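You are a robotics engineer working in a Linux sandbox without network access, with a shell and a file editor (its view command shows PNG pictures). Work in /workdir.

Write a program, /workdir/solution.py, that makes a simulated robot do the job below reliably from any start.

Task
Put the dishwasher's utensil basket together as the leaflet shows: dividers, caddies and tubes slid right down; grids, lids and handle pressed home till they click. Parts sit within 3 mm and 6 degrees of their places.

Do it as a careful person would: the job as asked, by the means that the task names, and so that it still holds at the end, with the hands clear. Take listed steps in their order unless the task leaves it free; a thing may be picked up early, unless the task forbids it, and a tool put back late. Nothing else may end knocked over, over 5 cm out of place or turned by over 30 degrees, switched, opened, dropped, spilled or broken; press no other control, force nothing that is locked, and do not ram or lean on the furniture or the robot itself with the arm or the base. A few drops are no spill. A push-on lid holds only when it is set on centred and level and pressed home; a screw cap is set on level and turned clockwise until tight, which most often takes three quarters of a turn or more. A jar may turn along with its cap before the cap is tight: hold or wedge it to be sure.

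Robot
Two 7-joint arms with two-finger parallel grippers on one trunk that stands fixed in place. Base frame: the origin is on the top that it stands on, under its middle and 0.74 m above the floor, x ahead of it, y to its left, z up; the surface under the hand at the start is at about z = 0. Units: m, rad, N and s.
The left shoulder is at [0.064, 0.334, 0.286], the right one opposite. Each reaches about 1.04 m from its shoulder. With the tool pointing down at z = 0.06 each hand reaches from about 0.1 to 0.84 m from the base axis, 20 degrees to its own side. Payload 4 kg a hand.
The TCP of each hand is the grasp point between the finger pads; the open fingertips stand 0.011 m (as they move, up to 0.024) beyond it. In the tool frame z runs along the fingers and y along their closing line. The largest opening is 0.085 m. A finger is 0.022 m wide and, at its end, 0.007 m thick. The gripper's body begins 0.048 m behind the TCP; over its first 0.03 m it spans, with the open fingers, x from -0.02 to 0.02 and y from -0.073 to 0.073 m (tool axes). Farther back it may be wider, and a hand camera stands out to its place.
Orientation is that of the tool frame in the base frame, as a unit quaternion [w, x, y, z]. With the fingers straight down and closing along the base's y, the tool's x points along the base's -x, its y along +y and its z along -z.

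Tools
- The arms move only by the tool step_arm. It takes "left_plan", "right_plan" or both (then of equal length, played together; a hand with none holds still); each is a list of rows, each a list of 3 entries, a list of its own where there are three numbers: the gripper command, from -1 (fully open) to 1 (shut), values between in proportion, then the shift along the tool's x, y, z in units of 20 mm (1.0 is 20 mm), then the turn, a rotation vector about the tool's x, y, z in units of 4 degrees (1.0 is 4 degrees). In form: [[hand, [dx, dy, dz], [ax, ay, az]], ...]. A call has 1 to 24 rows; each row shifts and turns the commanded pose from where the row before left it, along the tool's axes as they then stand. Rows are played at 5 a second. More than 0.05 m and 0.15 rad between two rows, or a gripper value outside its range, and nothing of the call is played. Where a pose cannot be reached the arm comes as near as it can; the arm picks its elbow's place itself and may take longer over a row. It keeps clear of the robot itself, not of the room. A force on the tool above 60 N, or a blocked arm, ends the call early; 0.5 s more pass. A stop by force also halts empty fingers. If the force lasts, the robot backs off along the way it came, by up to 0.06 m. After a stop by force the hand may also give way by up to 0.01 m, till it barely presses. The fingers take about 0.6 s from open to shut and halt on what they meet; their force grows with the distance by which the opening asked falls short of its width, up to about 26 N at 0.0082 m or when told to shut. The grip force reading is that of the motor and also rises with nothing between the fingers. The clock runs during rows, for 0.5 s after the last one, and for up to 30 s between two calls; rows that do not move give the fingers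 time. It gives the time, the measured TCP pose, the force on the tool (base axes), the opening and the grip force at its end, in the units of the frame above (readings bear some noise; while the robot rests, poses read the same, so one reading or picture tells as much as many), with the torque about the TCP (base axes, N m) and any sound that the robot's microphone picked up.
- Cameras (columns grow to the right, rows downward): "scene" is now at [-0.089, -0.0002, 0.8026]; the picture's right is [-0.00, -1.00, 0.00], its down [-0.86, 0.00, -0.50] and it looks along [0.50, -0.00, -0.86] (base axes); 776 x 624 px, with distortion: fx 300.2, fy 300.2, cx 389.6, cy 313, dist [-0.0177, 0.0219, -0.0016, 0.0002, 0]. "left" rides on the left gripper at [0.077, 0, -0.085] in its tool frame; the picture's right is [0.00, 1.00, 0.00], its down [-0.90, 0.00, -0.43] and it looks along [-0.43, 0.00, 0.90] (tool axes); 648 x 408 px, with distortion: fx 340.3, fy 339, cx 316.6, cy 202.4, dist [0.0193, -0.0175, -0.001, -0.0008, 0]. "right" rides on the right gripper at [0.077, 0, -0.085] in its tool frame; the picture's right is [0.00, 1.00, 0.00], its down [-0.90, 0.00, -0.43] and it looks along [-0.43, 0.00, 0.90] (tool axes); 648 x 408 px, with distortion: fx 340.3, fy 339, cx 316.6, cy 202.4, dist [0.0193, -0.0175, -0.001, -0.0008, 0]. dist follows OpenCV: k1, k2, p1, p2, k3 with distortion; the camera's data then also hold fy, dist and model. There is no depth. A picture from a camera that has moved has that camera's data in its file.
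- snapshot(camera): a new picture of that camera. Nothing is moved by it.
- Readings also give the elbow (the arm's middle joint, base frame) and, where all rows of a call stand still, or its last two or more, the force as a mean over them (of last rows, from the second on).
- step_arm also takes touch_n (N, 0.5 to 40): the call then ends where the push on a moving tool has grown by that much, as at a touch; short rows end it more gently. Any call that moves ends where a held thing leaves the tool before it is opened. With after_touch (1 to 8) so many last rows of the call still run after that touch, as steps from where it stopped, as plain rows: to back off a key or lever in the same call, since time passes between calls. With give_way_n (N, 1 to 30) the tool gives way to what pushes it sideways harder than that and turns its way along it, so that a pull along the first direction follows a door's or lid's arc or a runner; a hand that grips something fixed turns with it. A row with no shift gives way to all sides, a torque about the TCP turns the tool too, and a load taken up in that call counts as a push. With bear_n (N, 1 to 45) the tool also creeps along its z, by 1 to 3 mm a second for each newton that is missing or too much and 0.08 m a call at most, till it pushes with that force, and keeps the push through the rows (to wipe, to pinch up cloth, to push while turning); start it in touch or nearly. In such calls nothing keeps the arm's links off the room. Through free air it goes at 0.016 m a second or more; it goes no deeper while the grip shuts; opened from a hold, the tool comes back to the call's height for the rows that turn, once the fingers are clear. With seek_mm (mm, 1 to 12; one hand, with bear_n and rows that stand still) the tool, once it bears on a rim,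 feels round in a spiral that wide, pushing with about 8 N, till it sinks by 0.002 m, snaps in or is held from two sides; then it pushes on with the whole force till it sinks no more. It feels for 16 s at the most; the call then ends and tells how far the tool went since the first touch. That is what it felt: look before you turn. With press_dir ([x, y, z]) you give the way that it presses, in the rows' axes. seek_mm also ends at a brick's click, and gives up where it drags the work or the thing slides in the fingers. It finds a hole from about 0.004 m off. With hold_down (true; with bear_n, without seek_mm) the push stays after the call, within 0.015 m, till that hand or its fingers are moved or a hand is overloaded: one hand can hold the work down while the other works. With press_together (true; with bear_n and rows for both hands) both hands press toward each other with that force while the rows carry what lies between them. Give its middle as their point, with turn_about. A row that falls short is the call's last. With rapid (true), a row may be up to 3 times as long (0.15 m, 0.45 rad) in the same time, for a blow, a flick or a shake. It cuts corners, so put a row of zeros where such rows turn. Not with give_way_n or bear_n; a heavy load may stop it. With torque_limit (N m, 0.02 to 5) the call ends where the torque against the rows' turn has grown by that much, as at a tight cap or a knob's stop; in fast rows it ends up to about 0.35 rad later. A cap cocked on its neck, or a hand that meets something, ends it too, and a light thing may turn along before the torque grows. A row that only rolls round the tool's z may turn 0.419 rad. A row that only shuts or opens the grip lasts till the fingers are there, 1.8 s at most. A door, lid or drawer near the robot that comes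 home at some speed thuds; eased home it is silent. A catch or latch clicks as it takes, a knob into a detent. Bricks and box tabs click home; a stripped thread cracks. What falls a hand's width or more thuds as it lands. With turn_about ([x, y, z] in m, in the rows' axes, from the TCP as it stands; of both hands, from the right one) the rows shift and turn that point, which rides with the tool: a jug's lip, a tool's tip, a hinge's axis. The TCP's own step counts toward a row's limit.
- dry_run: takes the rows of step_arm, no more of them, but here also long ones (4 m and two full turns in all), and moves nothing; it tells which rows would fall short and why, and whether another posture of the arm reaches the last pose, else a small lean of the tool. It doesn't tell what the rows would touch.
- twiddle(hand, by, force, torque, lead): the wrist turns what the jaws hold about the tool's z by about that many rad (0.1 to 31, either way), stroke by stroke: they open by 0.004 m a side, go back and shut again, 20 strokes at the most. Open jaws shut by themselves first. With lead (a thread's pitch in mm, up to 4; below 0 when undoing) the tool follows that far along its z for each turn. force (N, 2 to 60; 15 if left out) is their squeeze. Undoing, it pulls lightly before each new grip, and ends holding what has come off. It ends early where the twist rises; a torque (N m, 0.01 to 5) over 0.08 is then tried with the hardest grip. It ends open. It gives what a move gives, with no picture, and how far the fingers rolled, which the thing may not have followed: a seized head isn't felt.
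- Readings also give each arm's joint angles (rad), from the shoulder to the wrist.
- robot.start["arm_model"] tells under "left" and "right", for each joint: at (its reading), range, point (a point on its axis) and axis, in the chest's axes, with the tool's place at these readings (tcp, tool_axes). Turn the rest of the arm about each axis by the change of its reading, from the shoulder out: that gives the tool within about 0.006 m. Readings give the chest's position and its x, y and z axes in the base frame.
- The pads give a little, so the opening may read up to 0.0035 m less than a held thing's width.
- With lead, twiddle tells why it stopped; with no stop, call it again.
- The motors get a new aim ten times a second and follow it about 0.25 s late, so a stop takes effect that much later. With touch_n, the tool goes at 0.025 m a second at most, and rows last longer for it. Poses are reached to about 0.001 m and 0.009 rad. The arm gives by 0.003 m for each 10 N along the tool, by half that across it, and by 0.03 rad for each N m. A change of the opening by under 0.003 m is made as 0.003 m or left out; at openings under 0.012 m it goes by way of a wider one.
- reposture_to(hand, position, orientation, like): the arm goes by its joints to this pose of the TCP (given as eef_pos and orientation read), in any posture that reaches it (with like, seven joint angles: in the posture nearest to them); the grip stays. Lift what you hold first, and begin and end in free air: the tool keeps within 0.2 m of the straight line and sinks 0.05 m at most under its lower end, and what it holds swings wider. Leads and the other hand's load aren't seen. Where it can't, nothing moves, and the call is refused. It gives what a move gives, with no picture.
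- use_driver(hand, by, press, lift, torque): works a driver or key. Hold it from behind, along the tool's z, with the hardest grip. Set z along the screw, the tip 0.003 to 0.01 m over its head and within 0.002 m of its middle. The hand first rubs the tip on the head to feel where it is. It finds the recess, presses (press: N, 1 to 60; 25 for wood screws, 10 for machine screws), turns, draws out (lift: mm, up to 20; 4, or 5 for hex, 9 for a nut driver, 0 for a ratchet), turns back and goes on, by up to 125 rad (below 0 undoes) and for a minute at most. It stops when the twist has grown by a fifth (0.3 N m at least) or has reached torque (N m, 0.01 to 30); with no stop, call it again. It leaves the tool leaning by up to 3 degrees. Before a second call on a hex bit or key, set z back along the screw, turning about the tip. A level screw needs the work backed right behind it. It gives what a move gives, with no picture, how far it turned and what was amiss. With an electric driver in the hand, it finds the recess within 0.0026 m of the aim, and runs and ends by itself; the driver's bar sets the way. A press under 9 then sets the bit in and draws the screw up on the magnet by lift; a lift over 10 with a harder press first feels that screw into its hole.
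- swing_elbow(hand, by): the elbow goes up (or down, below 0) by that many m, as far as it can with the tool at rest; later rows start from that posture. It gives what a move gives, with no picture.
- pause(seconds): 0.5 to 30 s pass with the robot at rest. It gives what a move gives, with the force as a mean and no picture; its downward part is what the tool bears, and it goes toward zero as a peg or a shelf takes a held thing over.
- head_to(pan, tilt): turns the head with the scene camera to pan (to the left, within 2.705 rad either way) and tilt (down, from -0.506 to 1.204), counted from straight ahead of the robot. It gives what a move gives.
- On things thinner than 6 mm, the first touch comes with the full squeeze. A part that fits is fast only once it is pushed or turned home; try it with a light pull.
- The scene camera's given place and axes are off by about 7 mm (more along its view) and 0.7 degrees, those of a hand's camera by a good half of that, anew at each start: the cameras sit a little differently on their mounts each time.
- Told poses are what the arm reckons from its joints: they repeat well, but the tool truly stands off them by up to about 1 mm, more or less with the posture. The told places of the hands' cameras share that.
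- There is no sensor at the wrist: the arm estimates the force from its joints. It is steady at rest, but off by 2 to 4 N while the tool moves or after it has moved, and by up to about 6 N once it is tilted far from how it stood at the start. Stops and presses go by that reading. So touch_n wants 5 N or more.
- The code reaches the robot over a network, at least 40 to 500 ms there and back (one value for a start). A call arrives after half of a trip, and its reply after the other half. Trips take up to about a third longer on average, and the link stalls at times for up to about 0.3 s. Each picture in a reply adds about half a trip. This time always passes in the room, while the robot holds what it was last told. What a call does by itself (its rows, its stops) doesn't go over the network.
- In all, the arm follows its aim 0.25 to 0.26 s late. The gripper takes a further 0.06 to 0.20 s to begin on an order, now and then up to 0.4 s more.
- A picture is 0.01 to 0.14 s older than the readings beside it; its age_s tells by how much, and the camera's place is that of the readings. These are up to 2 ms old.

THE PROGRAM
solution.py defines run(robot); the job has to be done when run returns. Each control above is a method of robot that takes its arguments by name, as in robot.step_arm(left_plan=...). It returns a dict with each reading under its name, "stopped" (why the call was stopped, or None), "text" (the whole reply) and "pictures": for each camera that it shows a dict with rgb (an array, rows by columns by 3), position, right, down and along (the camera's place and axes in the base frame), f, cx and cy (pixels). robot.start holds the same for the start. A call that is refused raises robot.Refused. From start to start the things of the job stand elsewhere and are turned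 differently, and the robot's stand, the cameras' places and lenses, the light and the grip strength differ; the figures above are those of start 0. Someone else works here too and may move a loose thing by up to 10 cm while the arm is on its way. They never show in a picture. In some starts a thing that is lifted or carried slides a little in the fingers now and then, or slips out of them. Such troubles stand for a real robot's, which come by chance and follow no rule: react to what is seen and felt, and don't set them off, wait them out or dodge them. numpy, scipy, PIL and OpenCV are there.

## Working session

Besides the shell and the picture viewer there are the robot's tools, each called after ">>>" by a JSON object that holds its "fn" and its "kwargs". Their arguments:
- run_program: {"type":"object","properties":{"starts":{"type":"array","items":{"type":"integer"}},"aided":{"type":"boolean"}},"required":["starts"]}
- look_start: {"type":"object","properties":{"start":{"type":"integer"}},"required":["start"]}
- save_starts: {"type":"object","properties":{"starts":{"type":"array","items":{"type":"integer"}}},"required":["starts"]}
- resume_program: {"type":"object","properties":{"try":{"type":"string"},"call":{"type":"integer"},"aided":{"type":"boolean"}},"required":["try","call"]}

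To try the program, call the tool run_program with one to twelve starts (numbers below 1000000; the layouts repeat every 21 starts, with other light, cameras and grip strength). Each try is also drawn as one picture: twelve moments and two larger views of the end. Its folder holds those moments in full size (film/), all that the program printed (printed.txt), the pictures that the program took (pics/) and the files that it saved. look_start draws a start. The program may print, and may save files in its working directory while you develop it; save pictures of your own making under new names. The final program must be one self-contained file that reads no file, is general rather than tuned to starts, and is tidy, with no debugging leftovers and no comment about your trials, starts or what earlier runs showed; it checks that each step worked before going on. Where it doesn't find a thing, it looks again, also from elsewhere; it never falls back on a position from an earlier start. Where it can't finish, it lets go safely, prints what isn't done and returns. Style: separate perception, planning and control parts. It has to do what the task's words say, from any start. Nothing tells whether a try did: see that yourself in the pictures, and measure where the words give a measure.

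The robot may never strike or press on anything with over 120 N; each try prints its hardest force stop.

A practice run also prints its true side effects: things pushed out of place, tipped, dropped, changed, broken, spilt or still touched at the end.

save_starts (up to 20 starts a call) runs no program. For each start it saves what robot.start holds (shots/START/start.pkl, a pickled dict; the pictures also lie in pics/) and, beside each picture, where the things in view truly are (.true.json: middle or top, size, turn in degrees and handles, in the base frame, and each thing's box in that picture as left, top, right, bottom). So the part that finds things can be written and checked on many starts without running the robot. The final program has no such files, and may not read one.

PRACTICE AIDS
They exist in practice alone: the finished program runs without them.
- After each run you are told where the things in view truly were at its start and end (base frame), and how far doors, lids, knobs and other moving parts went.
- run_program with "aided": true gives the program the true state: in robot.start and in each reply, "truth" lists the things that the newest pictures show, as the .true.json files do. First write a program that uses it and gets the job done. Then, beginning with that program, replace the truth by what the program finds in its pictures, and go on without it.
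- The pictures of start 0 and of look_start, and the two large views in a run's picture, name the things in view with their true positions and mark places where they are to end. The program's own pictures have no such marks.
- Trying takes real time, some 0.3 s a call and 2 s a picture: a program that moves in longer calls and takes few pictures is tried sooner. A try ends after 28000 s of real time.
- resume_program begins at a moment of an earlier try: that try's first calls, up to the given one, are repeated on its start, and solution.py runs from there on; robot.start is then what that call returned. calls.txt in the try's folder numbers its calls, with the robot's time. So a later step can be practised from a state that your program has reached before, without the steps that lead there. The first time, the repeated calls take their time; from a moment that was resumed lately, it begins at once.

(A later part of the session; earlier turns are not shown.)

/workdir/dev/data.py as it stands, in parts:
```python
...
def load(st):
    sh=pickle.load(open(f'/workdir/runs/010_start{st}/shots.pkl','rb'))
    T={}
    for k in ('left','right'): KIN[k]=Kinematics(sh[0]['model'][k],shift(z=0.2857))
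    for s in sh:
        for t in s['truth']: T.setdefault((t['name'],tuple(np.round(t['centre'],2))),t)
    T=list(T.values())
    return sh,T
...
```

```bash
cd /workdir; grep -n "stopover\|Slipped\|look_around\|def put_down\|def set_down" solution.py; echo; sed -n '1959,1977p' solution.py; echo ...; sed -n '2179,2300p' solution.py
```

```text
1930:        return self.stopover(arm, part, grip, seats) or self.handover(arm, part, grip, seats)
1959:    def stopover(self, arm, part, grip, seats):
2190:                raise Slipped(lost, last_held)
2256:class Slipped(Trouble):
2315:        except Slipped:
2508:    def look_around(self, place):
2639:    def set_down(self, arm, goal):
2648:    def set_down_below(self, arm):
2923:                if isinstance(trouble, Slipped):
2963:        self.scout.look_around(place)
2970:        except Slipped:
3033:            self.scout.look_around(world.basket.middle)

    def stopover(self, arm, part, grip, seats):
        """Where to stand the part so that it can be taken straight to a seat from there, or None."""
        if not self.stands_up(part, grip):
            return None
        obstacles, start = self.space.obstacles(arm, [part], parked=True), part.pose
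        for spot in self.space.open_spots([part]):
            ways = []
            for yaw in range(0, 360, 45):
                part.pose = goal = frame(spot) @ turn(z=yaw * DEG)
                effort = self.effort_to_leave(arm, grip, goal, obstacles)
                if effort < np.inf and clear([Solid(goal, part.shape.bounds)], self.space.thing_solids([part]), 8 * MM):
                    pick = self.direct_pick(part, seats)
                    ways += [Placing(goal, effort + pick.cost)] if pick else []
            part.pose = start
            if ways:
                return cheapest(ways)
        return None

    @staticmethod
...
    def call(self, control, **arguments):
        """Runs one of the robot's controls; tells why it stopped short, or None."""
        reply = getattr(self.robot, control)(**arguments)
        self.readings.update(reply)
        self.clicked |= any(sound in str(reply.get("heard")) for sound in ("snap", "click"))
        if reply["stopped"]:
            self.aim = self.pose
        if self.load:
            last_held, self.load.pose = self.load.middle, self.pose @ self.held
            if self.opening < self.grip.width and not self.has_between_pads(self.grip.width):
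                lost, self.load = self.load, None
                raise Slipped(lost, last_held)
        return reply["stopped"]

    def play(self, rows, **options):
        return self.call("step_arm", **{f"{self.name}_plan": rows}, **options)

    def move(self, *goals, stride=25 * MM, **options):
        """Goes straight from goal to goal; tells why it stopped short, or None."""
        poses = [self.aim]
        for goal in goals:
            start = poses[-1]
            distance, angle = gap_between(start, goal)
            count = int(max(distance, angle * 0.2) / stride - 1e-6) + 1
            poses += [blend(start, goal, (k + 1) / count) for k in range(count)]
        steps = [inverse(before) @ after for before, after in zip(poses, poses[1:])]
        rows = [[self.command, (step[:3, 3] / 0.02).tolist(), (rotation_vector(step) / (4 * DEG)).tolist()]
                for step in steps]
        for first in range(0, len(rows), 24):
            self.aim = poses[min(first + 24, len(rows))]
            stopped = self.play(rows[first:first + 24], **options)
            if stopped:
                return stopped
        return None

    def feel(self, *goals, stride=5 * MM, touch=TOUCH):
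        """Like move, but slowly and only up to a touch."""
        return self.move(*goals, stride=stride, touch_n=touch)

    def rise(self, height, **options):
        return self.move(shift(z=height) @ self.aim, **options)

    def swing(self, joints, goal):
        """Goes by the joints to the goal; tells why it stopped short, or None."""
        orientation = np.roll(Rotation.from_matrix(goal[:3, :3]).as_quat(), 1)
        start, self.aim = self.aim, goal
        try:
            return self.call("reposture_to", hand=self.name, position=goal[:3, 3].tolist(),
                             orientation=orientation.tolist(), like=joints.tolist())
        except self.robot.Refused as refusal:
            self.aim = start
            return str(refusal)

    def set_fingers(self, opening):
        command = float(np.clip(1 - 2 * opening / WIDEST, -1, 1))
        if command != self.command:
            self.command = command
            self.play([[command, [0, 0, 0], [0, 0, 0]]] * 3)

    def press(self, limit):
        """Pushes down, from a touch, till a click or that force, and eases off again; gives the lowest pose."""
        start, depth = self.aim, 0.0
        while not self.clicked and abs(self.read("ft_force")[2]) < limit and depth < 24 * MM:
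            depth += 2 * MM
            self.rise(-2 * MM, stride=1 * MM)
        lowest = self.pose
        self.move(shift(z=2 * MM) @ start, stride=4 * MM)
        return lowest

    def picture(self):
        self.call("pause", seconds=0.5)
        reply = self.robot.snapshot(camera=self.name)
        view = View(reply["pictures"][self.name], self.mount)
        view.tool = view.told @ inverse(self.camera)
        return view


class Slipped(Trouble):
    def __init__(self, body, last_held):
        super().__init__(f"the {body.shape.name} slipped out of the fingers", body.middle * (1, 1, 0))
        self.body, self.last_held = body, last_held


# ======================================================================
# Control: getting about
# ======================================================================

class Pilot:
    def __init__(self, space):
        self.space = space

    def travel(self, arm, goal):
        """Takes the hand up, across and down to the goal."""
        distance, angle = gap_between(arm.aim, goal)
        if not (distance < 0.05 and angle < 0.25 and self.space.goes_straight(arm, goal)):
            self.swing_to(arm, self.space.raised(arm, goal))
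            self.ensure_room(arm, goal)
        for _ in range(2):
            if np.allclose(arm.aim, goal) or not arm.feel(goal, touch=10.0):
                break
        distance, angle = gap_between(arm.pose, goal)
        if distance > 5 * MM or angle > 3 * DEG:
            arm.rise(20 * MM)
            raise Trouble(f"the {arm.name} hand was held up on its way", goal[:3, 3])

    def swing_to(self, arm, goal):
        lifted = self.space.raised(arm, arm.aim, arm.joints)
        if lifted is not arm.aim:
            arm.move(lifted)
        for pieces in (1, 2, 5):
            route = self.space.route(arm, goal)
            if route is None:
                break
            legs = zip([arm.joints, *route], route)
            route = [joints for ends in legs for joints in np.linspace(*ends, pieces + 1)[1:]]
            poses = [*(arm.kinematics.forward(joints)[0] for joints in route[:-1]), goal]
            if not any(map(arm.swing, route, poses)):
                return
        raise Trouble(f"the {arm.name} arm finds no way to its goal")

    def ensure_room(self, arm, goal, without=()):
        """Turns down a goal that has shifted since it was planned, if the arm would now meet something there."""
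```

```bash
cd /workdir; sed -n '2560,2900p' solution.py; for r in 062_start64:686:722 063_start69:738:783 062_start57:828:854; do IFS=: read d a b <<< "$r"; echo "== $d"; awk -v a=$a -v b=$b '$2>a && $2<b {printf "%s %s | ", $2, $4}' runs/$d/calls.txt; echo; done
```

```text
        start, views = body.pose, list(earlier_views)
        for _ in range(3):
            before = body.pose
            views.append(self.pilot.picture_from(arm, body.pose @ grip.backed()))
            if not self.see(views, body):
                views += self.see_from_aside(arm, body) if len(views) == 1 else []
                if not self.see(views, body):
                    raise Trouble(f"the {body.shape.name} isn't where it was", body.middle)
            distance, angle = gap_between(start @ grip.pose, body.pose @ grip.pose)
            if distance > 12 * MM or angle > 12 * DEG:
                raise Trouble(f"the {body.shape.name} isn't as it was")
            distance, angle = gap_between(before @ grip.pose, body.pose @ grip.pose)
            if distance < 2.5 * MM and angle < 3 * DEG:
                break
        self.pilot.travel(arm, body.pose @ grip.backed())

    @staticmethod
    def straddle(arm, goal, grip):
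        """Gets the fingers over a thing that is barely narrower than they open: one goes first and nudges it."""
        tip = shift(0, grip.opening / 2, fingertip(grip.opening))
        rolled = tip @ turn(x=6 * DEG) @ inverse(tip)
        outside = goal @ shift(y=4 * MM) @ rolled
        arm.feel(outside @ shift(z=-25 * MM), outside @ shift(z=-6 * MM))
        arm.feel(outside @ shift(z=4 * MM), stride=1 * MM)
        nudged = frame(-7 * MM * goal[:3, 1]) @ arm.aim
        arm.feel(nudged, nudged @ inverse(rolled), stride=2 * MM, touch=12.0)

    def take_hold(self, arm, body, grip, earlier_views=()):
        arm.set_fingers(grip.opening)
        self.close_in(arm, body, grip, earlier_views)
        self.pilot.ensure_room(arm, body.pose @ grip.backed(0.1), [body])
        start, goal = arm.aim, body.pose @ grip.pose
        if grip.opening - grip.width < 5 * MM:
            self.straddle(arm, goal, grip)
        else:
            arm.feel(goal)
        if gap_between(arm.pose, goal)[0] < 6 * MM:
            arm.set_fingers(grip.width - 12 * MM)
            if arm.has_between_pads(grip.width):
                arm.load, arm.grip = body, grip
                return
        arm.set_fingers(grip.opening)
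        arm.move(start, stride=12 * MM)
        raise Trouble(f"the fingers didn't close on the {body.shape.name}", body.middle)

    def pick(self, pick):
        self.pilot.make_way_for(pick.arm)
        self.take_hold(pick.arm, pick.part, pick.grip)
        pick.arm.rise(20 * MM, stride=7 * MM)

    def draw_out(self, pick):
        """Takes a part out of its slot, going by where the basket is seen."""
        arm, basket = pick.arm, self.world.basket
        self.pilot.make_way_for(arm)
        self.take_hold(arm, basket, replace(pick.grip, pose=inverse(basket.pose) @ pick.part.pose @ pick.grip.pose))
        arm.load, arm.grip = pick.part, pick.grip
        arm.rise(HANDLING[pick.part.shape].mouth + 10 * MM, stride=7 * MM)

    def see_held(self, arm, views):
        """Updates how the load lies in the hand; tells whether the views show it."""
        body, tool = arm.load, views[0].tool
        merit = see_in_hand(views, body, arm.held, self.world.things)
        if merit > LIKELY:
            self.update_grip(arm, tool)
        body.pose = tool @ arm.held
        return merit > LIKELY

    @staticmethod
    def update_grip(arm, tool):
        """Goes by where the load was last seen, with the tool at this pose."""
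        arm.grip = arm.grip.slid_to(inverse(between_pads(arm.load, inverse(tool) @ arm.load.pose, arm.held)))

    @staticmethod
    def let_go(arm, share=1.0):
        """Opens the fingers a little and draws them off."""
        body, grip, arm.load = arm.load, arm.grip, None
        arm.set_fingers(grip.width + 10 * MM)
        arm.move(frame(share * body.pose[:3, :3] @ grip.retreat) @ arm.aim, stride=12 * MM)

    def set_down(self, arm, goal):
        """Lowers the load to the table."""
        self.pilot.make_way_for(arm)
        self.see_held(arm, [self.pilot.picture_from(arm, shift(z=30 * MM) @ goal @ arm.grip.pose)])
        self.pilot.ensure_room(arm, shift(z=6 * MM) @ goal @ arm.grip.pose)
        arm.feel(*(shift(z=height) @ goal @ arm.grip.pose for height in (20 * MM, -8 * MM)), stride=2 * MM)
        arm.rise(1 * MM)
        self.let_go(arm)

    def set_down_below(self, arm):
        """Lowers the load onto whatever is under it."""
        arm.feel(shift(z=-arm.load.middle[2]) @ arm.aim)
        self.let_go(arm)

    def hand_over(self, arm, placing):
        taker, part = self.space.other(arm), arm.load
        self.pilot.make_way_for(arm)
        self.pilot.travel(arm, placing.goal @ arm.grip.pose)
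        taker.set_fingers(placing.taking.opening)
        waiting = part.pose @ placing.taking.backed(2)
        views = [self.pilot.picture(arm), self.pilot.picture_from(taker, waiting)]
        if HANDLING[part.shape].plate:      # both hands' cameras may see it edge-on
            views += self.see_from_aside(taker, part)
            self.pilot.travel(taker, waiting)
        self.see_held(arm, views)
        taker.feel(part.pose @ placing.taking.backed())
        try:
            self.take_hold(taker, part, placing.taking, views)
        except Trouble:
            self.update_grip(arm, arm.pose)
            raise
        self.let_go(arm, share=2)

    def drag(self, pick, move):
        """Bears on a part with the shut fingers and draws it along the table."""
        arm, part = pick.arm, pick.part
        self.pilot.make_way_for(arm)
        arm.set_fingers(0)
        self.close_in(arm, part, pick.grip)
        arm.feel(*(shift(z=height) @ part.pose @ pick.grip.pose for height in (8 * MM, -25 * MM)), stride=2 * MM)
        arm.move(frame(move) @ arm.aim, stride=3 * MM, bear_n=8.0, press_dir=(-arm.aim[2, :3]).tolist())
        arm.aim = arm.pose
        part.pose = frame(move) @ part.pose
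        arm.rise(40 * MM)

    def slide_basket(self, pick, goal):
        arm, basket = pick.arm, self.world.basket
        self.pilot.make_way_for(arm)
        self.take_hold(arm, basket, pick.grip)
        start = basket.pose
        arm.feel(goal @ pick.grip.pose, touch=12.0)
        self.let_go(arm)
        reached, basket.pose = basket.pose, start
        self.world.put(basket, reached)
        self.see([self.pilot.picture(arm)], basket)

    def pour(self, arm, tools):
        """Takes the held basket through these poses of the tool, and back at the height of the last one."""
        self.pilot.travel(arm, tools[0])
        for tool in tools[1:]:
            self.swing_with(arm, tool)
        for tool in tools[-4::-2]:
            self.swing_with(arm, shift(z=max(0.0, (tools[-1] - tool)[2, 3])) @ tool)

    @staticmethod
    def swing_with(arm, goal):
        joints = arm.kinematics.solve(goal, arm.joints)
        if joints is None or arm.swing(joints, goal):
            arm.feel(goal, touch=20.0)


# ======================================================================
# Control: putting a part into its seat
# ======================================================================

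# Shifts of the aim, in the part's x and y, for one try after another.
TRIES = np.array([(0, 0), (0, 0), (1, 0), (-1, 0), (0, 1), (0, -1), (2, 0), (-2, 0)]) * MM


class Fitter:
    def __init__(self, world, space, pilot, handler):
        self.world, self.space, self.pilot, self.handler = world, space, pilot, handler

    def agree_on_basket(self, views):
        """Brings the views in line with one another by the basket, which they all show."""
        world, told = self.world, [view.pose for view in views]
        others = [body for body in world.things if body is not world.basket]
        for _ in range(2):
            seen = Body(world.basket.shape, levelled(world.basket.pose))
            merit = register(views, seen, others)
            if merit > LIKELY + 0.1:
                return world.put(world.basket, seen.pose)
            for view, pose in zip(views, told):
                view.pose = pose
            self.handler.see(views, world.basket)
        raise Trouble("the basket isn't where it was", world.basket.middle)

    def see_host(self, views, seat):
        self.agree_on_basket(views)
        if seat.on:
            seat.on.part.pose = self.world.basket.pose @ seat.on.pose
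            fit_alone(views, seat.on.part, self.world.things, HANGING, REGISTERED)

    def look_at_work(self, cameras, seat):
        """Sees the held part and its seat's host in the same pictures; gives the part's pose."""
        world, arm, part, host = self.world, cameras[0], cameras[0].load, self.world.host(seat)
        views = [self.pilot.picture(each) for each in cameras]
        self.see_host(views, seat)
        views[0].tool = tool = views[0].pose @ inverse(arm.camera @ arm.mount)
        if not (self.handler.see_held(arm, views) and arm.grip.seating):
            arm.grip = replace(arm.grip, seating=False)
            arm.feel(shift(z=60 * MM) @ arm.aim, touch=15.0)
            raise Trouble(f"the {part.shape.name} isn't held as it was")
        seen = Body(host.shape, host.pose)
        fit(views, {part: Play(tool, in_hand_spread(part)), seen: Play(seen.pose, HANGING if seat.on else STANDING)},
            [body for body in world.things if body is not host], work_spreads(views))
        world.put(host, seen.pose)
        return part.pose

    def line_up(self, cameras, seat, wanted, key):
        """Brings the held part to the wanted pose, which is given in the frame of the seat's host."""
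        arm, host = cameras[0], self.world.host(seat)
        for leeway in np.arange(0.6, 1.1, 0.1) * MM:
            pose = self.look_at_work(cameras, seat)
            miss = twist_between(pose @ key, host.pose @ wanted @ key)
            turned = np.abs(miss[3:]).max() > (0.6 if HANDLING[arm.load.shape].plate else 1.2) * DEG
            if not turned and np.abs(miss[:2]).max() < leeway and abs(miss[2]) < 1.2 * MM:
                break
            arm.feel(host.pose @ wanted @ inverse(pose) @ arm.aim if turned else frame(miss[:3].round(3)) @ arm.aim)

    def post_watcher(self, arm, ready, seated):
        """Brings the other hand's camera to see the held part at its seat; gives the hands that look."""
        watcher, shape = self.space.other(arm), arm.load.shape
        points = [HANDLING[shape].key + 8 * MM * corners_of(np.array([[-1] * 3, [1] * 3])), corners_of(shape.bounds)]
        watcher.set_fingers(WIDEST)
        poses = self.space.watch_poses(watcher, apply(ready, np.concatenate(points)), seated @ arm.grip.pose)
        for pose in islice(poses, 3):
            with suppress(Trouble):
                self.pilot.travel(watcher, pose)
                return [arm, watcher]
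        self.pilot.park(watcher)
        return [arm]

    def put_in(self, arm, seat, goal):
        """Lines the held part up with its seat and slides it down; gives the hands that look on."""
        host, handling = self.world.host(seat), HANDLING[seat.shape]
        mouth, camera_side = handling.mouth, arm.grip.pose[1, 0] > 0
        key = (HALF_TURN if handling.plate and not camera_side else np.eye(4)) @ frame(handling.key)

        def place(height, along=0.0, tilt=0.0, out=0.0):
            return shift(z=height) @ goal @ key @ shift(out, along) @ turn(x=-tilt) @ inverse(key)

        corner_first = (-1.3 * MM, 4 * DEG) if handling.plate else (0.0, 0.0)
        ready, aside = place(mouth + 5 * MM, *corner_first), 4 * MM * handling.railed
        high = place(CARRY_HEIGHT - (host.pose @ goal)[2, 3], *corner_first, out=aside)
        entry = [place(mouth - 5 * MM)]
        if handling.plate:
            entry = [place(mouth - 1.5 * MM, *corner_first), place(mouth - 4 * MM, 0.7 * MM, 4 * DEG),
                     place(mouth - 8 * MM, 1.2 * MM, 4 * DEG), place(mouth - 9 * MM, 0.8 * MM)]
        self.pilot.make_way_for(arm)
        self.pilot.travel(arm, host.pose @ high @ arm.grip.pose)
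        cameras = self.post_watcher(arm, host.pose @ ready, host.pose @ goal)
        way_down = [high, place(mouth + 5 * MM, *corner_first, out=aside)]
        for change in TRIES:
            self.look_at_work(cameras, seat)
            self.pilot.ensure_room(arm, host.pose @ goal @ arm.grip.pose)
            arm.feel(*(host.pose @ pose @ arm.grip.pose for pose in way_down))
            way_down = way_down[-1:]
            self.line_up(cameras, seat, ready, key)
            lined_up, base = arm.aim, shift(*change) @ inverse(host.pose @ ready) @ arm.aim
            stopped = arm.feel(*(host.pose @ pose @ base for pose in (ready, *entry)), stride=1 * MM)
            if not stopped and self.slide_down(arm, host.pose @ goal @ key, key):
                return cameras
            arm.move(shift(z=(lined_up - arm.aim)[2, 3] + 4 * MM) @ arm.aim, stride=5 * MM)
        raise Trouble(f"the {seat.shape.name} doesn't go in", host.middle)

    @staticmethod
    def slide_down(arm, key_goal, key):
        """Lowers the part till it stands on something; tells whether it has gone in."""
        def height():
            return (arm.load.pose @ key - key_goal)[2, 3]

        for _ in range(3):
            if height() < 12 * MM or not arm.feel(shift(z=8 * MM - height()) @ arm.aim, stride=4 * MM):
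                arm.feel(shift(z=-10 * MM - height()) @ arm.aim, stride=1 * MM)
            if height() < 3.5 * MM:
                return True
            if height() > HANDLING[arm.load.shape].mouth - 15 * MM:
                return False
        return height() < 20 * MM

    def confirm(self, views, seat, part):
        """Notes the seat as filled if the part has clicked or the views show it right down."""
        world, host = self.world, self.world.host(seat)
        self.see_host(views, seat)
        home = min((host.pose @ seat.pose @ way for way in HANDLING[part.shape].turns),
                   key=lambda pose: gap_between(pose, part.pose)[1])
        merit = see_in_seat(views, part, home, world.things)
        if not (seat.clicked or merit > (FAINT if part.shape is DIVIDER else LIKELY) and world.is_home(seat, part)):
            raise Trouble(f"the {part.shape.name} isn't home", part.middle)
        world.fill(seat, part)

    @staticmethod
    @contextmanager
    def listening(arm, seat):
        """Takes a click that is heard meanwhile as the seat's."""
        arm.clicked = False
        try:
            yield
        finally:
            seat.clicked |= arm.clicked and HANDLING[seat.shape].clicks

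    def mount(self, arm, placing):
        part, seat, clicks = arm.load, placing.seat, HANDLING[arm.load.shape].clicks
        with self.listening(arm, seat):
            cameras = self.put_in(arm, seat, placing.goal)
            if clicks:
                arm.press(32.0)
            self.handler.let_go(arm, share=1.15)
        if clicks and not seat.clicked:
            raise Trouble(f"the {part.shape.name} didn't click", part.middle)
        self.confirm([self.pilot.picture(each) for each in cameras], seat, part)

    def press_home(self, pick, seat):
        """Presses on the top of a part that sits loosely in its seat, with the fingers shut."""
        arm, part, shape = pick.arm, pick.part, pick.part.shape
        self.pilot.make_way_for(arm)
        arm.set_fingers(0)
        self.pilot.travel(arm, part.pose @ pick.grip.backed())
        start, top = arm.aim, (-23.5 * MM * (shape is CADDY) - 10.5 * MM * (shape is TUBE), 0, shape.bounds[1, 2])
        touching = frame(apply(part.pose, top), start[:3, :3]) @ shift(z=-fingertip(0))
        with self.listening(arm, seat):
            arm.feel(shift(z=15 * MM) @ touching, shift(z=-15 * MM) @ touching, stride=2 * MM)
            lowest = arm.press(32.0 if HANDLING[shape].clicks else 15.0)
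            arm.move(start, stride=12 * MM)
        if (touching - lowest)[2, 3] > self.world.offset(seat, part)[2] + 6 * MM:
            raise Trouble(f"no {shape.name} is to be felt in its seat", part.middle)


# ======================================================================
# The job
# ======================================================================

PATIENCE = 40       # looks, moves and tries that may go by without a part being seated


class GivenUp(Exception):
    pass


class Job:
    def __init__(self, robot):
        readings = dict(robot.start)
        self.arms = [Arm(robot, readings, name) for name in ("left", "right")]
        self.world = World()
        self.space = Space(self.world, self.arms)
        self.planner = Planner(self.world, self.space)
        self.pilot = Pilot(self.space)
        self.scout = Scout(self.world, self.space, self.pilot)
        self.handler = Handler(self.world, self.space, self.pilot)
        self.fitter = Fitter(self.world, self.space, self.pilot, self.handler)
        self.doubtful_place = None      # where to look before going on
== 062_start64
686.9 pause | 687.0 snapshot | 688.1 step_arm | 691.7 step_arm | 693.3 step_arm | 694.5 step_arm | 696.6 step_arm | 707.4 reposture_to | 709.9 step_arm | 711.5 step_arm | 712.4 step_arm | 719.5 reposture_to | 720.6 pause | 720.7 snapshot | 
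== 063_start69
739.5 step_arm | 740.7 pause | 740.9 snapshot | 742.1 step_arm | 745.6 step_arm | 747.3 step_arm | 748.6 step_arm | 750.6 step_arm | 766.3 reposture_to | 774.1 reposture_to | 780.1 reposture_to | 781.3 pause | 781.5 snapshot | 
== 062_start57
829.6 reposture_to | 833.4 step_arm | 834.5 pause | 834.6 snapshot | 836.3 step_arm | 841.4 reposture_to | 842.5 pause | 842.6 snapshot | 844.8 step_arm | 851.8 reposture_to | 852.9 pause | 853.0 snapshot | 
```

```bash
cd /workdir; sed -n '2900,3116p' solution.py; sed -n '1925,1958p' solution.py; sed -n '2505,2530p' solution.py; ls runs/062_start61/film runs/062_start64/film runs/063_start69/film; ls runs/062_start61/pics | awk -F_ '$1>395 && $1<440' | grep png | tr '\n' ' '
```

```text
        self.doubtful_place = None      # where to look before going on
        self.basket_place = None        # where the basket stood before it was lifted
        self.last_held = None           # where the thing that slipped last was still in the fingers
        self.picked_shapes = set()
        self.searches, self.slides, self.tippings, self.retrievals = 0, 0, 0, 0

    def run(self):
        try:
            self.scout.first_look()
            while self.world.next_seats():
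                self.fill_one_seat()
        except Exception as reason:
            print("Stopped:", reason)
        self.finish()

    def fill_one_seat(self):
        seats = self.world.next_seats()
        self.searches, self.planner.failed = 0, []
        for _ in range(PATIENCE):
            try:
                self.advance(self.world.next_seats())
            except Trouble as trouble:
                self.doubtful_place = self.doubtful_place if trouble.place is None else trouble.place
                if isinstance(trouble, Slipped):
                    self.world.lose(trouble.body)
                    self.last_held = trouble.last_held
            if any(seat.part for seat in seats):
                return
        raise GivenUp(f"a {seats[0].shape.name} could not be put in")

    def advance(self, seats):
        """Does the next thing that is needed to fill one of the seats."""
        world, shape = self.world, seats[0].shape
        holder = next((arm for arm in self.arms if arm.load), None)
        if world.basket_fell and not holder:
            return self.retrieve_basket()
        if self.doubtful_place is not None:
            return self.look_again()
        if holder:
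            return self.pass_on(holder, seats)
        parts = world.loose(shape)
        for seat, part in product(seats, parts):
            home = world.host(seat).pose @ seat.pose
            if world.lodges_in(seat, part) and (seat.clicked or not self.planner.failures_at(home)):
                with self.remembering(home):
                    return self.press_home(seat, part)
        if world.missing(shape) and (self.searches < 3 or not parts):
            return self.search(shape)
        strays = list(filter(world.is_astray, parts))
        if not strays:
            self.make_room()
        pick = self.planner.best_pick(strays or parts, seats)
        if strays and shape in POURED_PARTS and (pick is None or len(self.planner.failed) > 1):
            return self.tip_out()
        if pick is None:
            return self.free_up(max(strays or parts, key=lambda part: part.middle[2]))
        self.picked_shapes.add(shape)
        with self.remembering(pick.part.pose @ pick.grip.pose):
            self.handler.pick(pick)
        return self.pass_on(pick.arm, seats)

    def look_again(self):
        place, self.doubtful_place = self.doubtful_place, None
        self.scout.look_around(place)

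    @contextmanager
    def remembering(self, pose):
        """Notes a failure against this pose, so that another way is tried next."""
        try:
            yield
        except Slipped:
            raise
        except Trouble:
            self.planner.failed.append(pose)
            raise

    def pass_on(self, arm, seats):
        """Takes the held part to a seat, or to where it can be gripped better."""
        part = arm.load
        placing = part.shape is seats[0].shape and self.planner.onward(arm, part, arm.grip, seats)
        if not placing:
            return self.lay_down(arm)
        if placing.seat:
            with self.remembering(self.world.host(placing.seat).pose @ placing.goal @ arm.grip.pose):
                return self.fitter.mount(arm, placing)
        arm.grip = replace(arm.grip, changes=arm.grip.changes + 1)
        with self.remembering(placing.goal @ arm.grip.pose):
            return self.handler.hand_over(arm, placing) if placing.taking else self.handler.set_down(arm, placing.goal)

    def lay_down(self, arm):
        if arm.load is self.world.basket:
            goal = self.planner.basket_return(arm, self.basket_place)
        else:
            goal = self.planner.laying(arm, arm.load, arm.grip)
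        if goal is None:
            raise GivenUp(f"there is no room to lay the {arm.load.shape.name} down")
        with self.remembering(goal @ arm.grip.pose):
            self.handler.set_down(arm, goal)
        self.doubtful_place = goal[:3, 3]

    def free_up(self, part):
        """Where no hand gets at a part: slides the basket away from it, or else drags it into the open."""
        if any(self.make_room([Solid(part.pose, part.shape.bounds, room * MM)]) for room in (80, 45)):
            self.doubtful_place = part.middle
        elif not self.drag_out(part):
            self.planner.failed = []
            self.world.things.remove(part)
            raise Trouble(f"no hand gets at the {part.shape.name}", part.middle)

    def drag_out(self, body):
        """Drags a thing towards the open; tells whether there was a way to do that."""
        plan = self.planner.dragging(body)
        if plan:
            pick, move = plan
            self.planner.forget_failures_near(body.middle + move)
            self.planner.failed.append(body.pose @ pick.grip.pose)
            self.doubtful_place = body.middle + move / 2
            self.handler.drag(pick, move)
        return bool(plan)

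    def press_home(self, seat, part):
        pick = cheapest(self.planner.picks(part, seating_grips(part.shape)))
        if pick is None:
            raise Trouble(f"no hand gets at the {part.shape.name} to press it home")
        self.fitter.press_home(pick, seat)
        self.fitter.confirm(self.scout.views_of(part.middle), seat, part)

    def search(self, shape):
        """Looks for a part around the basket and over the whole table; it may be hidden in the basket or behind it."""
        world, self.searches = self.world, self.searches + 1
        if self.searches > 7:
            raise GivenUp(f"a {shape.name} is nowhere to be seen")
        if self.searches % 2:
            self.scout.look_around(world.basket.middle)
            if world.missing(shape):
                self.scout.search_table(0.32 + 0.02 * self.searches)
        elif shape in POURED_PARTS and shape in self.picked_shapes:
            self.tip_out()
        else:
            self.make_room([Solid(leaflet.pose, LEAFLET.hull, 0.11) for leaflet in world.loose(LEAFLET)])

    def tip_out(self):
        """Pours what lies loose in the basket onto the table."""
        world, self.tippings = self.world, self.tippings + 1
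        if self.tippings > 6:
            raise GivenUp("tipping the basket out doesn't help")
        for seat in [seat for seat in world.seats if seat.part and seat.shape is DIVIDER]:
            self.lay_aside(world.vacate(seat))
        strays = [part for shape in PARTS for part in world.loose(shape) if world.is_astray(part)]
        plan = self.planner.pouring()
        if plan is None:
            raise GivenUp("the basket can't be tipped out")
        (pick, spot, tools), self.basket_place = plan, world.basket.pose
        with self.remembering(pick.part.pose @ pick.grip.pose):
            self.handler.pick(pick)
        world.things = [body for body in world.things if body not in strays]
        self.doubtful_place = (spot + self.basket_place[:3, 3]) / 2
        with self.remembering(tools[0]):
            self.handler.pour(pick.arm, tools)
        self.planner.failed = []

    def retrieve_basket(self):
        """Finds the basket after a fall and takes it up, unless it stands at its place."""
        basket, place, self.retrievals = self.world.basket, self.basket_place, self.retrievals + 1
        if self.retrievals > 8:
            raise GivenUp("the basket fell and couldn't be put back")
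        self.scout.find_basket(self.last_held)
        goal = next(self.planner.basket_spots(place, self.space.thing_solids([basket])), place)
        distance, angle = gap_between(goal, basket.pose)
        if is_upright(basket):
            pick = (distance > 30 * MM or angle > 20 * DEG) and self.planner.basket_pick([goal])
        else:
            pick = self.planner.basket_pick([goal, goal @ HALF_TURN])
        if pick:
            with self.remembering(basket.pose @ pick.grip.pose):
                self.handler.pick(pick)
        elif is_upright(basket):
            basket.pose, self.world.basket_fell = levelled(basket.pose), False
        elif not self.drag_out(basket):
            raise GivenUp("no hand gets at the fallen basket")
        self.doubtful_place = place[:3, 3]

    def lay_aside(self, divider):
        """Takes a divider from its slot to the table if a hand gets at it, lest it fall out on another part."""
        pick = cheapest(self.planner.picks(divider, seating_grips(DIVIDER)))
        if pick:
            with suppress(Trouble):
                self.handler.draw_out(pick)
            if pick.arm.load:
                self.lay_down(pick.arm)
                self.look_again()

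    def make_room(self, in_the_way=()):
        """Slides the basket aside if it is too near other things or these solids; tells whether it did."""
        plan = self.slides < 6 and self.planner.basket_slide(list(in_the_way))
        if plan:
            pick, goal = plan
            self.slides += 1
            with self.remembering(pick.part.pose @ pick.grip.pose):
                self.handler.slide_basket(pick, goal)
        return bool(plan)

    def finish(self):
        """Lets go of whatever is held, takes the hands clear and tells what is left to do."""
        for arm, release in product(self.arms, (self.lay_down, self.handler.set_down_below)):
            with suppress(Exception):
                if arm.load:
                    release(arm)
        for arm in self.arms:
            with suppress(Exception):
                self.pilot.make_way_for(arm)
        left = [seat.shape.name for seat in self.world.seats if not seat.part]
        print("Not done: " + ", ".join(left) if left else "The basket is put together.")


def run(robot):
    Job(robot).run()
    def onward(self, arm, part, grip, seats):
        """What brings a part that is held like this nearer to a seat, or None."""
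        seating = self.seating(arm, part, grip, seats)
        if seating or grip.changes > 2:
            return seating
        return self.stopover(arm, part, grip, seats) or self.handover(arm, part, grip, seats)

    def seating(self, arm, part, grip, seats):
        if not grip.seating:
            return None
        obstacles, ways = self.space.obstacles(arm, [part], parked=True), []
        loose = self.space.thing_solids([part, *self.world.assembly])
        for seat, way in product(seats, HANDLING[part.shape].turns):
            goal = seat.pose @ way
            pose = self.world.host(seat).pose @ goal
            if not clear([Solid(pose, part.shape.bounds + [0 * UP, UP])], loose, -4 * MM):
                continue
            effort = self.space.effort(arm, approach(pose, grip), obstacles, grip.width + 10 * MM)
            camera_outward = part.shape is LID and (goal @ grip.pose)[0, 0] > 0
            failures = self.failures_at(pose @ grip.pose)
            ways += [Placing(goal, effort + 2 * camera_outward + 3 * failures, seat)] if failures < 2 else []
        return cheapest(ways)

    @staticmethod
    def stands_up(part, grip):
        """Whether the part can be stood on the table from this grip."""
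        return not HANDLING[part.shape].plate and Solid(grip.pose, hand_boxes(grip.opening)).low[2] > 1 * MM

    def effort_to_leave(self, arm, grip, goal, obstacles):
        """How awkward it is to leave a held thing at this pose."""
        if self.failures_at(goal @ grip.pose, 20 * MM):
            return np.inf
        return self.space.effort(arm, approach(goal, grip), obstacles, grip.opening)

            if not world.missing(shape):
                break

    def look_around(self, place):
        """Brings what is known about a place up to date."""
        place = np.clip(place[:2], *WORK_AREA)
        views = self.views_of(np.array([*place, 0.03]))
        self.recheck(views)
        self.add_missing(views, np.clip(area_around(place, 0.2), *(WORK_AREA + ((-0.05,), (0.05,)))))

    def search_table(self, x):
        views = sum(self.sweep(x).values(), [])
        self.recheck(views)
        self.add_missing(views, WORK_AREA)
        self.take_stock(views, WORK_AREA)


# ======================================================================
# Control: taking hold and letting go
# ======================================================================

class Handler:
    def __init__(self, world, space, pilot):
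        self.world, self.space, self.pilot = world, space, pilot

    def see(self, views, body):
runs/062_start61/film:
00_0s.png
01_53s.png
02_91s.png
03_166s.png
04_209s.png
05_293s.png
06_366s.png
07_512s.png
08_635s.png
09_892s.png
10_1046s.png
11_1185s.png

runs/062_start64/film:
00_0s.png
01_54s.png
02_95s.png
03_171s.png
04_215s.png
05_306s.png
06_377s.png
07_520s.png
08_653s.png
09_909s.png
10_1066s.png
11_1226s.png

runs/063_start69/film:
00_0s.png
01_51s.png
02_91s.png
03_136s.png
04_229s.png
05_325s.png
06_405s.png
07_560s.png
08_774s.png
09_1016s.png
10_1127s.png
11_1264s.png
397_right.png 406_left.png 420_right.png 423_right.png 426_right.png 429_right.png 437_left.png 
```

```bash
cd /workdir; python3 - <<'E'
import json,glob,cv2,numpy as np,os
S={'062_start61':['406_left','420_right','426_right','437_left'],'062_start64':['391_right','404_right','408_right','421_left'],'063_start69':['413_left','424_right','427_right','441_left']}
rows=[]
for d,ns in S.items():
    row=[]
    for n in ns:
        f=f'runs/{d}/pics/{n}'
        im=cv2.imread(f+'.png')
        if os.path.exists(f+'.json'):
            j=json.load(open(f+'.json')); p=np.array(j['position']); a=np.array(j['along'])
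            t=(0.03-p[2])/a[2]; print(d,n,'camera',p.round(3),'looks at',(p+t*a).round(3))
        im=cv2.resize(im[::-1,::-1],(486,306),interpolation=cv2.INTER_AREA)
        for c,t in (((0,0,0),3),((255,255,255),1)): cv2.putText(im,f'{d[9:]} {n}',(2,14),0,0.5,c,t)
        row.append(im)
    rows.append(np.hstack(row))
cv2.imwrite('/tmp/b.png',np.vstack(rows))
E
sed -n '2299,2345p' solution.py; grep -n "def views_of" -A22 solution.py
```

```text
062_start61 406_left camera [0.203 0.334 0.23 ] looks at [0.222 0.333 0.03 ]
062_start61 420_right camera [ 0.213 -0.095  0.321] looks at [0.245 0.095 0.03 ]
062_start61 426_right camera [0.365 0.146 0.322] looks at [0.206 0.036 0.03 ]
062_start61 437_left camera [ 0.25  -0.001  0.204] looks at [0.229 0.08  0.03 ]
062_start64 391_right camera [0.24  0.254 0.207] looks at [0.246 0.338 0.03 ]
062_start64 404_right camera [ 0.355 -0.095  0.321] looks at [0.244 0.063 0.03 ]
062_start64 408_right camera [0.392 0.12  0.321] looks at [0.235 0.011 0.03 ]
062_start64 421_left camera [0.192 0.032 0.205] looks at [0.276 0.033 0.03 ]
063_start69 413_left camera [0.201 0.369 0.23 ] looks at [0.219 0.362 0.03 ]
063_start69 424_right camera [ 0.357 -0.065  0.321] looks at [0.247 0.094 0.03 ]
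063_start69 427_right camera [0.395 0.151 0.321] looks at [0.238 0.04  0.03 ]
063_start69 441_left camera [0.276 0.    0.204] looks at [0.267 0.083 0.03 ]
    def ensure_room(self, arm, goal, without=()):
        """Turns down a goal that has shifted since it was planned, if the arm would now meet something there."""
        obstacles = [TABLE, MAST, *self.space.thing_solids(without)]
        joints = arm.kinematics.solve(goal, arm.joints)
        if joints is not None and not self.space.stands_clear(arm, joints, obstacles, arm.opening, -6 * MM):
            raise Trouble(f"the {arm.name} arm has no room at its goal")

    def park(self, arm):
        if gap_between(arm.aim, park_pose(arm))[0] > 0.01:
            self.travel(arm, park_pose(arm))

    def make_way_for(self, arm):
        """Parks the other arm; if this one hems that in, this one first."""
        other = self.space.other(arm)
        try:
            self.park(other)
        except Slipped:
            raise
        except Trouble:
            self.park(arm)
            self.park(other)

    def picture(self, arm):
        """A picture from where the hand is, with the robot's own parts marked as hiding."""
        view, other = arm.picture(), self.space.other(arm)
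        view.blinds = [(view.tool, finger_boxes(arm.opening)), (other.pose, hand_boxes(other.opening))]
        view.blinds += [(solid.pose, solid.boxes) for solid in (MAST, *map(base_solid, self.space.arms))]
        view.blinds += [link for each in self.space.arms for link in each.kinematics.links(each.joints)]
        if not arm.load:
            arm.casts.append(colour_cast(view, view.blinds[0]))
        view.cast = np.median(arm.casts, axis=0)
        return view

    def picture_from(self, arm, pose):
        self.travel(arm, pose)
        return self.picture(arm)


# ======================================================================
# Control: finding out where things are
# ======================================================================

WORK_AREA = np.array([[0.0, -0.62], [0.6, 0.8]])
SURVEY = {"left": ((0.62, -90), (0.40, -90), (0.18, -90), (0.36, 90)),
          "right": ((-0.46, 90), (-0.24, 90), (-0.02, 90), (-0.15, -90))}
PARTS = (CADDY, TUBE, SPOON_GRID, FORK_GRID, LID, DIVIDER, HANDLE)

2397:    def views_of(self, point, distance=0.33, elevations=(62, 78)):
2398-        """Pictures of a place from four sides, which are not the same as last time."""
2399-        self.azimuth += 35 * DEG
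2400-        sides = [(self.azimuth + turned * DEG, elevation * DEG) for elevation in elevations
2401-                 for turned in (0, 180, 90, 270, 45, 225, 135, 315)]
2402-        plans = {}
2403-        for arm in [arm for arm in self.space.arms if not arm.load]:
2404-            obstacles = self.space.obstacles(arm, parked=True)
2405-            poses = (look_pose(arm, point, *side, distance) for side in sides)
2406-            plans[arm] = list(islice((pose for pose in poses if self.space.reachable(arm, pose, obstacles)), 4))
2407-        arm = max(plans, key=lambda arm: len(plans[arm]) - abs(np.linalg.norm(point - arm.kinematics.shoulder) - 0.5))
2408-        if not plans[arm]:
2409-            raise Trouble("no camera gets near enough to the place")
2410-        self.pilot.make_way_for(arm)
2411-        arm.set_fingers(WIDEST)
2412-        return self.pictures_from(arm, plans[arm])
2413-
2414-    def pictures_from(self, arm, poses):
2415-        by_wrist_roll = sorted(poses, key=lambda pose: arm.kinematics.solve(pose)[6])
2416-        return [self.pilot.picture_from(arm, pose) for pose in by_wrist_roll]
2417-
2418-    def take_stock(self, views, area):
2419-        """Adds the things that stand in the area and are not known yet."""
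```

View /workdir/runs/063_start69/film/08_774s.png

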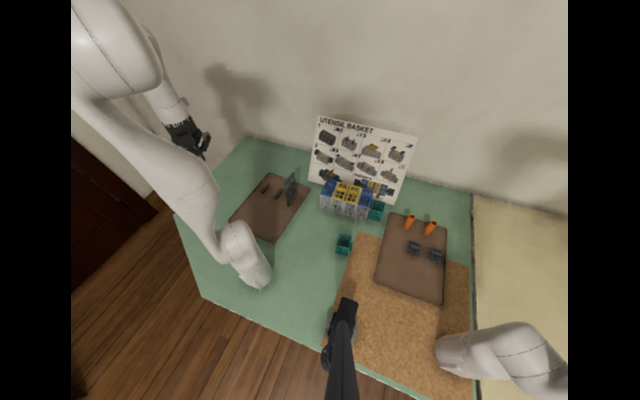

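```bash
cd /workdir; diff dev/clean_v18.py dev/clean_v19.py | cut -c1-170 | head -300
```

```text
1040c1040
< # Perception: parts that have fallen and lie anyhow
---
> # Perception: things that have fallen and lie anyhow
1043a1044
> FROM_NEARBY, FROM_AFAR = np.array([3, 1.5]) * MM, np.array([7, 7, 5, 5, 3, 3, 2, 1.5]) * MM     # steps of a fit
1189,1190c1190,1191
<         for ways, steps in ((turns, (3, 1.5)), (turns[:4], (7, 7, 5, 5, 3, 3, 2, 1.5))):
<             results += [fit_tumbled(views, shape, pose @ way, others, np.array(steps) * MM) for way in ways]
---
>         for ways, steps in ((turns, FROM_NEARBY), (turns[:4], FROM_AFAR)):
>             results += [fit_tumbled(views, shape, pose @ way, others, steps) for way in ways]
1213a1215,1228
> def find_fallen_basket(views, others, area):
>     """The basket as it lies in the area, on whichever face, and its quality."""
>     results = [(None, 0.0)]
>     for x, y in np.radians([(0, 0), (90, 0), (-90, 0), (0, 90), (180, 0)]):
>         rest = resting(BASKET, turn(x=x, y=y))
>         for place in proposals(views, BASKET, rest, others, area, 2):
>             poses = [frame(place) @ turn(z=yaw * DEG) @ rest for yaw in range(0, 360, 10)]
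>             body, merit = locate(views, BASKET, poses, 50 * MM, others)
>             results.append((body, merit))
>             if FAINT < merit < SURE:        # it may lean on something
>                 results.append(fit_tumbled(best_views(views, body, others, 4), BASKET, body.pose, others, FROM_AFAR))
>     return max(results, key=lambda result: result[1])
> 
> 
1447a1463
>         self.basket_fell = False        # from its fall till it is seen back on its floor
1508a1525,1531
>     def lose(self, body):
>         """Notes that a body has slipped out of the fingers."""
>         if body is not self.basket:
>             self.things.remove(body)
>         elif not is_upright(body):
>             body.pose, self.basket_fell = frame(body.middle * (1, 1, 0)), True
> 
2062,2063c2085,2097
<         pick, spots = Pick(arm, arm.load, arm.grip, 0.0), self.basket_spots(place, self.space.thing_solids())
<         return next((pose for pose in islice(spots, 200) if self.can_shift(pick, pose, [])), place)
---
>         pick, others = Pick(arm, arm.load, arm.grip, 0.0), self.space.thing_solids()
>         places = [place, place @ HALF_TURN] if self.world.basket_fell else [place]
>         spots = (pose for near in places for pose in islice(self.basket_spots(near, others), 200))
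>         return next((pose for pose in spots if self.can_shift(pick, pose, [])), place)
> 
>     def basket_pick(self, goals):
>         """A pick that can stand the fallen basket at one of the goals, at the first if possible; or None."""
>         basket = self.world.basket
>         grips = [replace(grip, cost=grip.cost + np.arccos(-grip.pose[2, 2]) / (15 * DEG))
>                  for grip in pinches(basket, leans=(0, 25, -25, 45, -45, 60, -60))
>                  if grip.pose[2, 2] < -0.4 and not self.failures_at(basket.pose @ grip.pose, 25 * MM, np.pi)]
>         picks = list(islice(self.picks(basket, sorted(grips, key=lambda grip: grip.cost)), 60))
>         return next((pick for goal, pick in product(goals, picks) if self.can_shift(pick, goal, [basket])), None)
2153c2187
<             self.load.pose = self.pose @ self.held
---
>             last_held, self.load.pose = self.load.middle, self.pose @ self.held
2156c2190
<                 raise Slipped(lost)
---
>                 raise Slipped(lost, last_held)
2223c2257
<     def __init__(self, body):
---
>     def __init__(self, body, last_held):
2225c2259
<         self.body = body
---
>         self.body, self.last_held = body, last_held
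2363c2397
<     def views_of(self, point, distance=0.33):
---
>     def views_of(self, point, distance=0.33, elevations=(62, 78)):
2366c2400
<         sides = [(self.azimuth + turned * DEG, elevation * DEG) for elevation in (62, 78)
---
>         sides = [(self.azimuth + turned * DEG, elevation * DEG) for elevation in elevations
2422a2457,2481
>     def wide_looks(self, places):
>         """Pictures from high up with the area that they show: of these places, and then of the whole table."""
>         for place in places:
>             with suppress(Trouble):
>                 yield self.views_of(place * (1, 1, 0), 0.42), area_around(place, 0.3)
>         yield sum(self.sweep(0.38).values(), []), WORK_AREA + ((-0.2,), (0.2,))
> 
>     def find_basket(self, last_held):
>         """Finds out where and how the basket lies after a fall."""
>         basket, self.space.unknown = self.world.basket, UNSURVEYED
>         others = [body for body in self.world.things if body is not basket]
>         for views, area in self.wide_looks([basket.middle, last_held]):
>             seen, merit = find_fallen_basket(views, others, area)
>             if merit > LIKELY:
>                 break
>         else:
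>             raise Trouble("the basket is nowhere to be seen")
>         basket.pose, self.space.unknown = seen.pose, []
>         views = self.views_of(basket.middle, 0.35, (48, 62, 78))
>         seen, merit = find_fallen_basket(views, others, area_around(basket.middle, 0.08))
>         if merit < SURE - CLEARLY:
>             raise Trouble("it can't be made out how the basket lies")
>         turn_basket_right(views, seen)
>         basket.pose = seen.pose
> 
2474c2533
<         standing = body in self.world.assembly
---
>         standing = body in self.world.assembly and not self.world.basket_fell
2842a2902
>         self.last_held = None           # where the thing that slipped last was still in the fingers
2844c2904
<         self.searches, self.slides, self.tippings = 0, 0, 0
---
>         self.searches, self.slides, self.tippings, self.retrievals = 0, 0, 0, 0
2863,2864c2923,2925
<                 if isinstance(trouble, Slipped) and trouble.body is not self.world.basket:
<                     self.world.things.remove(trouble.body)
---
>                 if isinstance(trouble, Slipped):
>                     self.world.lose(trouble.body)
>                     self.last_held = trouble.last_held
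2871a2933,2935
>         holder = next((arm for arm in self.arms if arm.load), None)
>         if world.basket_fell and not holder:
>             return self.retrieve_basket()
2874d2937
<         holder = next((arm for arm in self.arms if arm.load), None)
2941,2943c3004
<             return
<         plan = self.planner.dragging(part)
<         if not plan:
---
>         elif not self.drag_out(part):
2947,2951c3008,3018
<         pick, move = plan
<         self.planner.forget_failures_near(part.middle + move)
<         self.planner.failed.append(part.pose @ pick.grip.pose)
<         self.doubtful_place = part.middle + move / 2
<         self.handler.drag(pick, move)
---
> 
>     def drag_out(self, body):
>         """Drags a thing towards the open; tells whether there was a way to do that."""
>         plan = self.planner.dragging(body)
>         if plan:
>             pick, move = plan
>             self.planner.forget_failures_near(body.middle + move)
>             self.planner.failed.append(body.pose @ pick.grip.pose)
>             self.doubtful_place = body.middle + move / 2
>             self.handler.drag(pick, move)
>         return bool(plan)
2992a3060,3080
> 
>     def retrieve_basket(self):
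>         """Finds the basket after a fall and takes it up, unless it stands at its place."""
>         basket, place, self.retrievals = self.world.basket, self.basket_place, self.retrievals + 1
>         if self.retrievals > 8:
>             raise GivenUp("the basket fell and couldn't be put back")
>         self.scout.find_basket(self.last_held)
>         goal = next(self.planner.basket_spots(place, self.space.thing_solids([basket])), place)
>         distance, angle = gap_between(goal, basket.pose)
>         if is_upright(basket):
>             pick = (distance > 30 * MM or angle > 20 * DEG) and self.planner.basket_pick([goal])
>         else:
>             pick = self.planner.basket_pick([goal, goal @ HALF_TURN])
>         if pick:
>             with self.remembering(basket.pose @ pick.grip.pose):
>                 self.handler.pick(pick)
>         elif is_upright(basket):
>             basket.pose, self.world.basket_fell = levelled(basket.pose), False
>         elif not self.drag_out(basket):
>             raise GivenUp("no hand gets at the fallen basket")
>         self.doubtful_place = place[:3, 3]
```

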